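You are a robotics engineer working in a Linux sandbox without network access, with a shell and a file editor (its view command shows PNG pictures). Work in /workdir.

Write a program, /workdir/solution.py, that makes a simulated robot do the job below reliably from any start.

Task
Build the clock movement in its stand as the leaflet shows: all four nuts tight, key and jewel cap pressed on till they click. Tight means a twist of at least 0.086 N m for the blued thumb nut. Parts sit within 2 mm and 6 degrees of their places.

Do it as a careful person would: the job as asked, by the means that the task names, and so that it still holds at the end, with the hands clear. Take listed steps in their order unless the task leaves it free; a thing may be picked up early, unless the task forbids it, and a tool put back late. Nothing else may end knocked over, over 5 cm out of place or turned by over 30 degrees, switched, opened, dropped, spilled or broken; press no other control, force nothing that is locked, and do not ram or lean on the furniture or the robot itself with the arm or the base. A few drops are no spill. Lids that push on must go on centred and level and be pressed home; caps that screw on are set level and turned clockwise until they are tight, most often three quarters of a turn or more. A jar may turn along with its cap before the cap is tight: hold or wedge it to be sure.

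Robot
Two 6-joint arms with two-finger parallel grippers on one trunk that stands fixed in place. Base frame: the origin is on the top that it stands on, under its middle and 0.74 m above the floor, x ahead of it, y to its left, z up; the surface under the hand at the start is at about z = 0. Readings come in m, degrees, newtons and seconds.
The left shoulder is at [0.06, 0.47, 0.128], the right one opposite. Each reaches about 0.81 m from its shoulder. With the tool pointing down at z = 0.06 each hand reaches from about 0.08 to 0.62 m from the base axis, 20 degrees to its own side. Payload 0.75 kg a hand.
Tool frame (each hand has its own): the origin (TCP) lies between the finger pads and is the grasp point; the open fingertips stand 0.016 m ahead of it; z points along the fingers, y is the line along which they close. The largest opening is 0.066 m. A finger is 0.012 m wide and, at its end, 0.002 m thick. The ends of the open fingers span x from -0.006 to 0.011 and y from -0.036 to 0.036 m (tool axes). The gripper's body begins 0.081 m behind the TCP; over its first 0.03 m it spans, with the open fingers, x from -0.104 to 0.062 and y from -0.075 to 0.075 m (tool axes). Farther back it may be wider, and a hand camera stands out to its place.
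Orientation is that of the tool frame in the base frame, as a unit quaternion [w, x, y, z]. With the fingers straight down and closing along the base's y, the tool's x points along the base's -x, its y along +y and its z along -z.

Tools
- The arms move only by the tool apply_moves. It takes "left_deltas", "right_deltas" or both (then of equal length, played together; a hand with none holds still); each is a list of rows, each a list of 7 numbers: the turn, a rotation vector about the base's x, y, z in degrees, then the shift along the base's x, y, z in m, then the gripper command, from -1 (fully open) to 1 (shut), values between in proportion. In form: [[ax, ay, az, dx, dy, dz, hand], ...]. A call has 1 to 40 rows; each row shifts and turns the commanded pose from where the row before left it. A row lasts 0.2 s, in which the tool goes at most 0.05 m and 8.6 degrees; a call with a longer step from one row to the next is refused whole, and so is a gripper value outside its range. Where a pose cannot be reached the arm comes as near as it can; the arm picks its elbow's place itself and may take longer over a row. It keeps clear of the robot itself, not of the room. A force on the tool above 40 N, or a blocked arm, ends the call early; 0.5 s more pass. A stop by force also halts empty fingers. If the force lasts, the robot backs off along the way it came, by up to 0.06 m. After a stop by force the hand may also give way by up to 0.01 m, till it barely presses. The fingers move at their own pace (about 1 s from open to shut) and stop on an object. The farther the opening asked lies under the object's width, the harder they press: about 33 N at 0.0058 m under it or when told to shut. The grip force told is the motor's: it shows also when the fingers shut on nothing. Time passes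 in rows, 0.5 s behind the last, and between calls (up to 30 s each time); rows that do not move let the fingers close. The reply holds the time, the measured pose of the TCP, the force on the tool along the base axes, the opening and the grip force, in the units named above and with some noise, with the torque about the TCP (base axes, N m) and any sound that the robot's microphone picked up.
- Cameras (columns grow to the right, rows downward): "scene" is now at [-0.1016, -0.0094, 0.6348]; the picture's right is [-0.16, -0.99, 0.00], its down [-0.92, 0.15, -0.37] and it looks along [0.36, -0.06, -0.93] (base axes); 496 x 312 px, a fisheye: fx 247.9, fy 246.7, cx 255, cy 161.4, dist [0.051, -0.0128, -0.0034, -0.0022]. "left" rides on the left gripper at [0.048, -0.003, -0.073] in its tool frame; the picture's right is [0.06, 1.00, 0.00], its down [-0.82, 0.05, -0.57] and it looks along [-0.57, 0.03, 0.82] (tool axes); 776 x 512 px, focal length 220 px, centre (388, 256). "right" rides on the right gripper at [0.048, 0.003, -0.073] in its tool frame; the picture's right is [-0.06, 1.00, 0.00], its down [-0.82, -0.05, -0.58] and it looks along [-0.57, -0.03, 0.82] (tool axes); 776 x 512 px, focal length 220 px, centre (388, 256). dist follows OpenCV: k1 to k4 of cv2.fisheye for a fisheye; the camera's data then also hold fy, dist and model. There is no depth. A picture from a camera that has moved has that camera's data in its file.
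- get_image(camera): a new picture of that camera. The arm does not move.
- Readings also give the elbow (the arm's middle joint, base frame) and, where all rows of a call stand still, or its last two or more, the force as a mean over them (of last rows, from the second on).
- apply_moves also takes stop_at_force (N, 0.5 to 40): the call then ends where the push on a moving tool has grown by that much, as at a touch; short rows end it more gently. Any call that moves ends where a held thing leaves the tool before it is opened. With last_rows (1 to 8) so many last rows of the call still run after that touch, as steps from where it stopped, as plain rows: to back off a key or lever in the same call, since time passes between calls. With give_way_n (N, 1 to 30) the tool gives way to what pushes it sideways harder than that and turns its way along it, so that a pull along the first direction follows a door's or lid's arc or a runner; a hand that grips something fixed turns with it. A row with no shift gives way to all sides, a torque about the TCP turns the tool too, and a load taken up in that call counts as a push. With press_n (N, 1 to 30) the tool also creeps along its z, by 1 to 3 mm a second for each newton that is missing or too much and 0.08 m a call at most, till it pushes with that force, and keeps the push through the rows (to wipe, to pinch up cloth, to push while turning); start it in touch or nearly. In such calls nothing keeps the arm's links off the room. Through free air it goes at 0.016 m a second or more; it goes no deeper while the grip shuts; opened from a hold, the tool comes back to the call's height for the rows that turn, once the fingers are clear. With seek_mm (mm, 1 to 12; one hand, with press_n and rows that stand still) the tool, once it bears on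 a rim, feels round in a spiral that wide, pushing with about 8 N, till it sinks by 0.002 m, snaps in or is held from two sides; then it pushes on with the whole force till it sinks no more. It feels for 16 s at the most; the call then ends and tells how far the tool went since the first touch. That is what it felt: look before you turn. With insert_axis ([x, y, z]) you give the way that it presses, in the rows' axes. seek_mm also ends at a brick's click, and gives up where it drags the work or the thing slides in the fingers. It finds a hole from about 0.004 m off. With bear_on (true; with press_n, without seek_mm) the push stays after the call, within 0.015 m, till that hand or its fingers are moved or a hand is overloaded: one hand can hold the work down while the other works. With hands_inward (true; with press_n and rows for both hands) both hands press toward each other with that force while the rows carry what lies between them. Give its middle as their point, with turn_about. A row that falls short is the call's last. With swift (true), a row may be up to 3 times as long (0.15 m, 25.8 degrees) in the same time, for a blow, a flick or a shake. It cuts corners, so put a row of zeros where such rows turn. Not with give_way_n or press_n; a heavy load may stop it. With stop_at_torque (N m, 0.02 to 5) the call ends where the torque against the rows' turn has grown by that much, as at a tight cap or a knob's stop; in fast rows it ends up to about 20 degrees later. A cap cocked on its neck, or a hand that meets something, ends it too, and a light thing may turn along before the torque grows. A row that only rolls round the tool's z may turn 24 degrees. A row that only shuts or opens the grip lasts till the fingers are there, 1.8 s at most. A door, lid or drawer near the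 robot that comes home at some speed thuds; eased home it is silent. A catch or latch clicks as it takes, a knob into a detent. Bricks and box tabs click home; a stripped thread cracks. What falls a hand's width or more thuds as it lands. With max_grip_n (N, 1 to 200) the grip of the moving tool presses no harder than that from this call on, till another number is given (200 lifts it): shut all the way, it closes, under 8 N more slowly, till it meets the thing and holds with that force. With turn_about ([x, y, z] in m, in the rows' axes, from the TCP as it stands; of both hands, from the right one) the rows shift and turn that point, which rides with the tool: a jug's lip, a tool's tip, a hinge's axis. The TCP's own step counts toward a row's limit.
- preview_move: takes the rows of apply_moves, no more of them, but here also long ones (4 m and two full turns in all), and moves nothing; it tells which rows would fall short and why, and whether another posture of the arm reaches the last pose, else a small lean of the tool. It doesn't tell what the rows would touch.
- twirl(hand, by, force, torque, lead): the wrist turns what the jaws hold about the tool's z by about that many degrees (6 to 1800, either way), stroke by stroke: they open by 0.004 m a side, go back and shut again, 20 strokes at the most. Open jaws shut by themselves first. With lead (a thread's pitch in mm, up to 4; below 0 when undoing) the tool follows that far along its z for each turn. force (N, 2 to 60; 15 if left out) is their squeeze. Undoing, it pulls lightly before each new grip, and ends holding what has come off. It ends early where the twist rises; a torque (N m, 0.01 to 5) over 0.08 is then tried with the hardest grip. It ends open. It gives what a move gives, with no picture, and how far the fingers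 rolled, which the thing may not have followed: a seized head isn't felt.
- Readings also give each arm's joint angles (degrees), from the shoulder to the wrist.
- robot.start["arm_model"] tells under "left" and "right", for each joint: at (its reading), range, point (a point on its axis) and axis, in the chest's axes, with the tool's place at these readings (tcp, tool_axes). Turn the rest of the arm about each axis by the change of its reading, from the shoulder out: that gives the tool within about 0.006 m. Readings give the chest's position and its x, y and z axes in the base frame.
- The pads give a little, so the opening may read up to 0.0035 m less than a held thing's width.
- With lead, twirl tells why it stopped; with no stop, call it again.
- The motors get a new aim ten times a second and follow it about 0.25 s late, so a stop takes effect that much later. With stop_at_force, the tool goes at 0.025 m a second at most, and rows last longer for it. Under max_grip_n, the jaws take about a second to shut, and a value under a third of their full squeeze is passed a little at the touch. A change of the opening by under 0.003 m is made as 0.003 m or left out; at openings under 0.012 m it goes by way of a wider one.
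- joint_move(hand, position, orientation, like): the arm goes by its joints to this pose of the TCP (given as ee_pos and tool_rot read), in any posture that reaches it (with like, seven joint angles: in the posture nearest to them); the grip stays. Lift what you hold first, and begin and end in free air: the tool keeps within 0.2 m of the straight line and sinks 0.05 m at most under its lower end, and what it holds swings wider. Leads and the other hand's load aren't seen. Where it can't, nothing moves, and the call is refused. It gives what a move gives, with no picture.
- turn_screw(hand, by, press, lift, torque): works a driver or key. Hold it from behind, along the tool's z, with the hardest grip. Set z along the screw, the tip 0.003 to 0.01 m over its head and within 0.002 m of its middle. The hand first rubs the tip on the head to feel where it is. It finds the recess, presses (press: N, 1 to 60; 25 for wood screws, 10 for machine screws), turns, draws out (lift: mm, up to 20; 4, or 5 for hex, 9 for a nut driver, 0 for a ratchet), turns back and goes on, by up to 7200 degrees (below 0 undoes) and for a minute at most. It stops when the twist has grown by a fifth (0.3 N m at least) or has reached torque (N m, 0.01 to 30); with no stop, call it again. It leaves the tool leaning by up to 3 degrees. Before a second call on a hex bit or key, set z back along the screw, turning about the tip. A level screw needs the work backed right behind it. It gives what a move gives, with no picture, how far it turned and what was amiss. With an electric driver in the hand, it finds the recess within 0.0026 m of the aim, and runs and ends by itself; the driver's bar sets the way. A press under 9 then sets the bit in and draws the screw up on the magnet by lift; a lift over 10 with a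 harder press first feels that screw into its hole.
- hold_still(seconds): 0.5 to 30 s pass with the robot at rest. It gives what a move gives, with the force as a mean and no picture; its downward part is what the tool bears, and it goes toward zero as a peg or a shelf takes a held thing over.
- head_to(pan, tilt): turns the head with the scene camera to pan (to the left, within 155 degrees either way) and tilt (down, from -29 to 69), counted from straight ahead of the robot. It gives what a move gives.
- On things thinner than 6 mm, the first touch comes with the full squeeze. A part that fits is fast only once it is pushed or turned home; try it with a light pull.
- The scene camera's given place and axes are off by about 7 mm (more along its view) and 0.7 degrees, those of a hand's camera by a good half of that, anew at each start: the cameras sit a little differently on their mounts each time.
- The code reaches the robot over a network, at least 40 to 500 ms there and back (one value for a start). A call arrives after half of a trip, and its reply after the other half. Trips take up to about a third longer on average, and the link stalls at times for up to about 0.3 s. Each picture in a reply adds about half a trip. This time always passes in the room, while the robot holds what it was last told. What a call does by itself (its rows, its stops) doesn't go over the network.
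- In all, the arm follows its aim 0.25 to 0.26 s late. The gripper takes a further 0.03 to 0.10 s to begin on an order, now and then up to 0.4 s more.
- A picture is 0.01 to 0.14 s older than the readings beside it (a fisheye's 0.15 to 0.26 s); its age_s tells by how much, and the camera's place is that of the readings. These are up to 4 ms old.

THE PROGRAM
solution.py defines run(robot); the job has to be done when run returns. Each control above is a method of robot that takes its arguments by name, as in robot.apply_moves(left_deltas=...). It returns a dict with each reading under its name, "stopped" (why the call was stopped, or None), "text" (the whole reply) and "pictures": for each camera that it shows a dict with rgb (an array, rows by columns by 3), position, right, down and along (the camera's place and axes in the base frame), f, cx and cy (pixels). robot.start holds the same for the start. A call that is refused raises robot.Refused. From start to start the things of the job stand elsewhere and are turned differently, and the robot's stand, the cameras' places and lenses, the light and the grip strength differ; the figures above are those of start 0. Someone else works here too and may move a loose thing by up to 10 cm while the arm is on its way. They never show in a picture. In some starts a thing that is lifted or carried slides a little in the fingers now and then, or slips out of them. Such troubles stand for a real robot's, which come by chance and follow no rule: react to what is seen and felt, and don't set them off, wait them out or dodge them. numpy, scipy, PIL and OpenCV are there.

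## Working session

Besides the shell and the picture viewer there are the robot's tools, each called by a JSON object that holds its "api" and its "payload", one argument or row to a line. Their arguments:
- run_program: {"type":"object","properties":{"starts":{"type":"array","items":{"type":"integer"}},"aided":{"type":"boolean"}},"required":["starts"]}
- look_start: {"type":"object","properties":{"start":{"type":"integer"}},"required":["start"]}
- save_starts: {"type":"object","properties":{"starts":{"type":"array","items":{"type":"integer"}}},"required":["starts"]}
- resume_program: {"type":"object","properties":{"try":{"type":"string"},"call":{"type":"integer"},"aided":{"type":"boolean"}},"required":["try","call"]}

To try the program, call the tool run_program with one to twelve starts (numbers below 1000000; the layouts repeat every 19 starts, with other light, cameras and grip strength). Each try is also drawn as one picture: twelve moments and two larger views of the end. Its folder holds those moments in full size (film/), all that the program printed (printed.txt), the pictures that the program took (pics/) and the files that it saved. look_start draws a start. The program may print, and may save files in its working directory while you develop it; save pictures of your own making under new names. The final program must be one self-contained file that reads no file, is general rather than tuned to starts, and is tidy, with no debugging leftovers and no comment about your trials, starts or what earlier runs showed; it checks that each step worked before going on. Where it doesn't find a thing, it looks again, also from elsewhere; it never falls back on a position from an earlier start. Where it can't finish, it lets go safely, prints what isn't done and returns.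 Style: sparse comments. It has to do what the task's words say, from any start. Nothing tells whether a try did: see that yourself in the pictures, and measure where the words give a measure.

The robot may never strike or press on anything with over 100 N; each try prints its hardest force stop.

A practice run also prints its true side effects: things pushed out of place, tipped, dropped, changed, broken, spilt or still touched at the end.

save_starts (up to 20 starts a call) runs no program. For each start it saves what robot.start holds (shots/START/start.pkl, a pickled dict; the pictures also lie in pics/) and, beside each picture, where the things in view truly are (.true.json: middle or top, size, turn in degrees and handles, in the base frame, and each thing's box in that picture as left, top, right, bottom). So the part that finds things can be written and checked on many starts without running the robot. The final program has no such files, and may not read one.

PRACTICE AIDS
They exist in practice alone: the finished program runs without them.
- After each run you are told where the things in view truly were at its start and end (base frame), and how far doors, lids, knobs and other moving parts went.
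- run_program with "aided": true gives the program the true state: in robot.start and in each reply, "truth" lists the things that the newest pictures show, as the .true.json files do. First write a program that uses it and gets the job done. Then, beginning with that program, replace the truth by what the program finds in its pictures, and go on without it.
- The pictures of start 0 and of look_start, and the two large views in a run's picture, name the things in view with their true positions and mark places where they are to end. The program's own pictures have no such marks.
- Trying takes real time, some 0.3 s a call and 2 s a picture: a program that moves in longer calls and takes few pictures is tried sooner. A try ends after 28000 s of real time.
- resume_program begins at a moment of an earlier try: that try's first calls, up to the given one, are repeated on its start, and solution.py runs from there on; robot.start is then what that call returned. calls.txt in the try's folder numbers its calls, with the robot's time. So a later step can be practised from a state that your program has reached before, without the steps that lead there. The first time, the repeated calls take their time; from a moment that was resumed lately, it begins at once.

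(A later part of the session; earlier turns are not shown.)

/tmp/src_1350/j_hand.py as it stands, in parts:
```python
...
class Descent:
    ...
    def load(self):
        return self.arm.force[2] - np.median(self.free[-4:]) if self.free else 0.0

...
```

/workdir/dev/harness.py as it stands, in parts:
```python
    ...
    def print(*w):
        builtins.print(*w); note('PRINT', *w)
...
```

View /workdir/v/b.png

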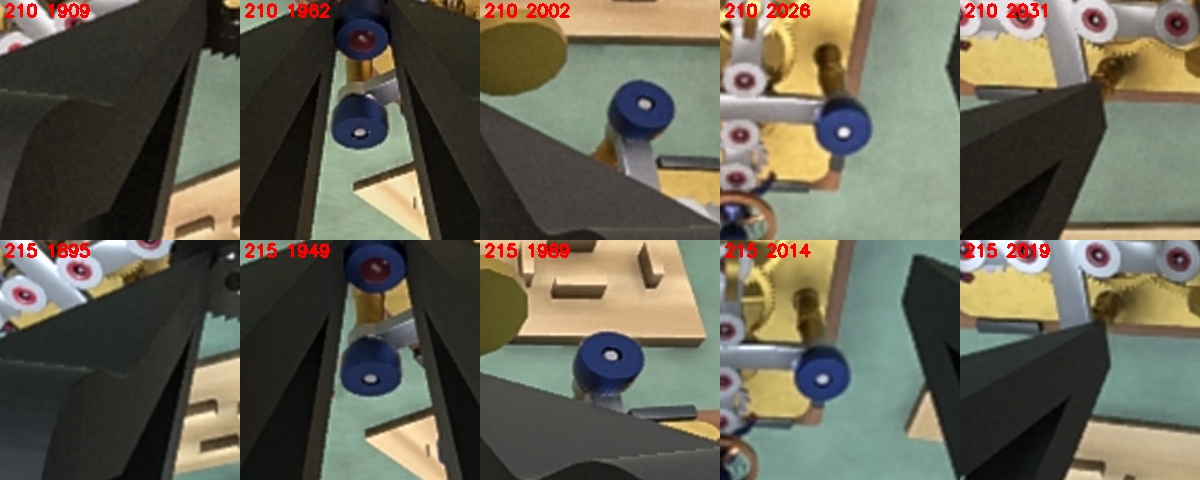

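View /workdir/runs/049_start216/film.png

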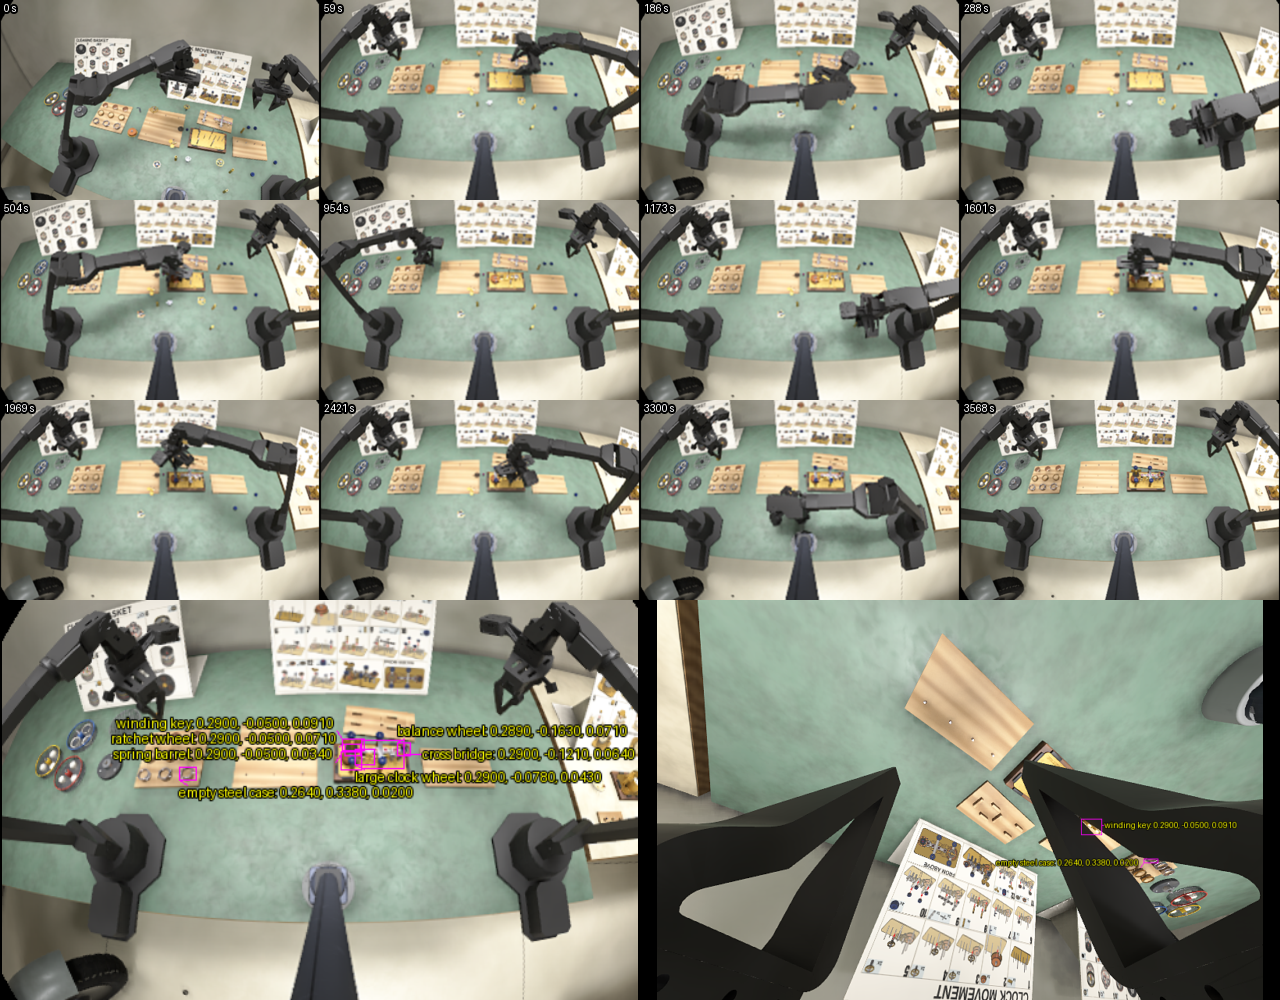

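```bash
cd /workdir; cat > /tmp/loss.py <<'E'
import glob,os,json,cv2,numpy as np,sys
def pics(run): return sorted((int(os.path.basename(f).split('_')[0]),f) for f in glob.glob(f'/workdir/runs/{run}/pics/*.png') if 'scene' not in f)
def pos(f): return np.array(json.load(open(f[:-3]+'json'))['position'])*1000
for run,lo,hi in (('049_start212',1000,2300),('049_start216',1700,2250)):
    print(run,' '.join(f"{n}{'r' if 'right' in f else 'l'}[{','.join(str(int(v)) for v in pos(f))}]" for n,f in pics(run) if lo<=n<=hi and not(200<pos(f)[0]<330 and abs(pos(f)[1]+(0 if '212' in run else 100))<110)))
E
python /tmp/loss.py | cut -c1-3200
```

```text
049_start212 1193l[75,-70,115] 1196l[68,-70,89] 1209l[69,-72,122] 1424r[168,-231,132] 1427r[169,-227,103] 1438r[168,-231,127] 1645r[381,-137,145] 1648r[378,-135,133] 1669r[384,-137,128] 1676r[317,-220,184] 1679r[362,-310,182] 1682r[422,-238,183] 1685r[327,-112,180] 1688r[294,-187,177] 1691r[227,-237,185] 1711r[326,-233,185] 1714r[329,-130,184] 1717r[431,-249,181] 1720r[369,-327,177] 1723r[236,-252,184] 1726r[297,-207,181] 1748r[325,-234,186] 1751r[328,-129,184] 1754r[302,-203,177] 1757r[234,-252,185] 1760r[362,-331,181] 1763r[431,-251,179] 1782r[327,-232,185] 1785r[329,-128,185] 1788r[431,-247,180] 1791r[368,-324,178] 1794r[234,-252,183] 1797r[297,-208,182] 1818r[326,-234,187] 1821r[366,-326,180] 1824r[427,-252,183] 1827r[333,-128,181] 1830r[300,-202,177] 1833r[233,-252,185] 1857r[326,-235,185] 1860r[367,-329,180] 1863r[431,-253,183] 1866r[334,-128,181] 1869r[301,-203,177] 1872r[235,-252,185] 1875r[329,-226,136] 1878r[332,-224,101] 1891r[326,-232,184] 1894r[334,-129,184] 1898r[435,-250,181] 1901r[370,-326,177] 1904r[238,-251,183] 1907r[298,-208,182] 1911r[330,-129,125] 1914r[327,-132,89] 1926r[328,-231,186] 1929r[334,-132,183] 1932r[433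,-248,182] 1935r[371,-327,178] 1938r[238,-253,183] 1941r[300,-208,181] 1961r[328,-233,184] 1964r[332,-130,183] 1967r[303,-203,177] 1970r[237,-253,186] 1973r[367,-328,182] 1977r[436,-253,178] 1996r[328,-236,185] 1999r[333,-131,184] 2002r[434,-253,182] 2005r[370,-328,177] 2008r[239,-254,184] 2011r[300,-211,181] 2014r[334,-168,146] 2017r[333,-173,110] 2027r[333,-171,122] 2030r[352,-55,197] 2036r[343,-60,176] 2060r[344,-57,203] 2249r[367,-38,196] 2251r[367,-38,196] 2282l[186,270,127] 2285l[185,272,94] 2298l[185,272,104]
049_start216 1706r[176,-446,139] 1875r[364,-128,203] 1877r[364,-128,203] 1886r[121,40,124] 1889r[121,43,96] 1900r[119,43,130] 1904r[251,-211,188] 1926r[250,-211,194] 1948r[193,-52,196] 1951r[338,-122,194] 1955l[286,138,187] 1959l[291,88,189] 1962l[400,96,190] 1965l[260,144,187] 1968l[351,87,146] 1971l[353,87,105] 1981l[353,84,122] 2013r[378,-99,191] 2016r[176,-111,186] 2020l[273,85,186] 2023l[252,84,182] 2026l[361,82,166] 2029l[314,47,156] 2033l[308,79,131] 2036l[309,79,102] 2039l[387,47,164] 2042l[389,48,134] 2060l[386,48,145] 2065l[225,49,88] 2082l[150,115,197] 2085l[141,93,194] 2092r[144,-103,184] 2098r[23,-174,188] 2101r[104,-89,156] 2104r[175,-108,153] 2108r[70,-97,74] 2111r[67,-101,46] 2125r[69,-103,75] 2129r[147,-6,169] 2145r[144,-100,186] 2154r[25,-175,187] 2158l[142,93,188] 2161l[149,110,187] 2165r[112,-73,154] 2168r[179,-94,153] 2171r[192,-101,135] 2174r[192,-101,102] 2186r[192,-103,115] 2190r[150,-15,148] 2211r[143,-96,190] 2220r[21,-175,189] 2224l[142,94,187] 2227l[148,114,187] 2231r[137,-64,139] 2234r[138,-63,104] 2242r[138,-64,129]
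```

```bash
cd /workdir; cat > /tmp/loss2.py <<'E'
import glob,cv2,numpy as np
ev=[('048_start206',(573,578,639,654)),('049_start212',(381,391,399,418)),('049_start212',(1645,1648,1669,1878)),('049_start216',(920,931,937,958)),('049_start216',(1971,1981,2042,2060))]
rows=[]
for run,ns in ev:
    ims=[]
    for n in ns:
        f=[p for p in glob.glob(f'/workdir/runs/{run}/pics/{n:03d}_*.png') if 'scene' not in p][0]
        im=cv2.resize(cv2.imread(f)[110:370,218:558],(300,229));cv2.putText(im,f'{run[-3:]} {n}',(4,16),0,0.55,(0,0,255),2);ims.append(im)
    rows.append(np.hstack(ims))
cv2.imwrite('/workdir/v/b.png',np.vstack(rows))
E
python /tmp/loss2.py; md5sum solution.py
```

```text
c2a151f59c62f1fa656b98ad1771867d  solution.py
```

View /workdir/v/b.png

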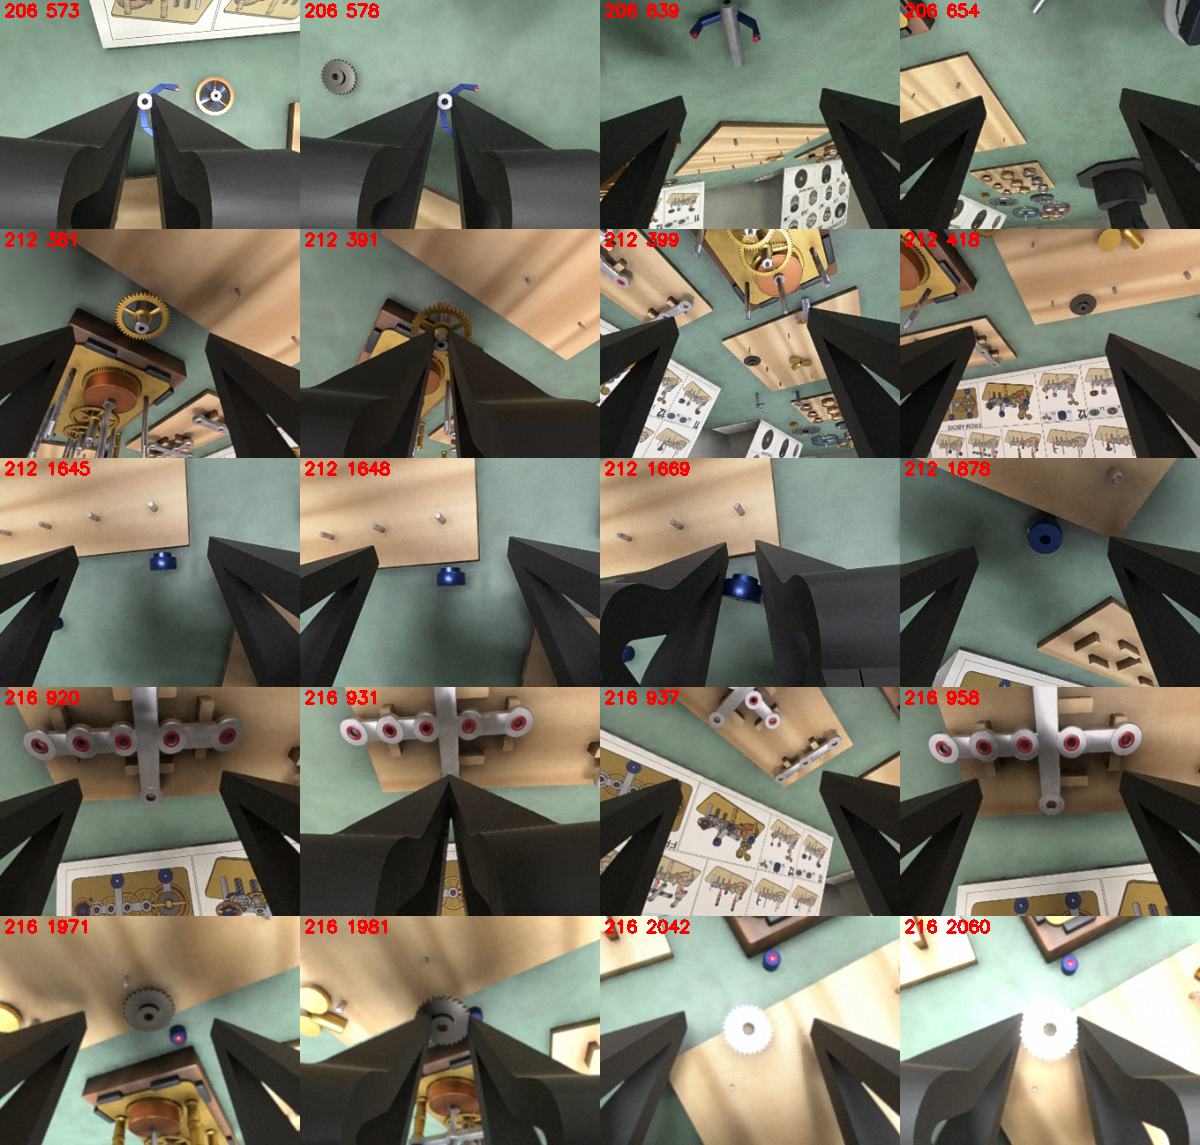

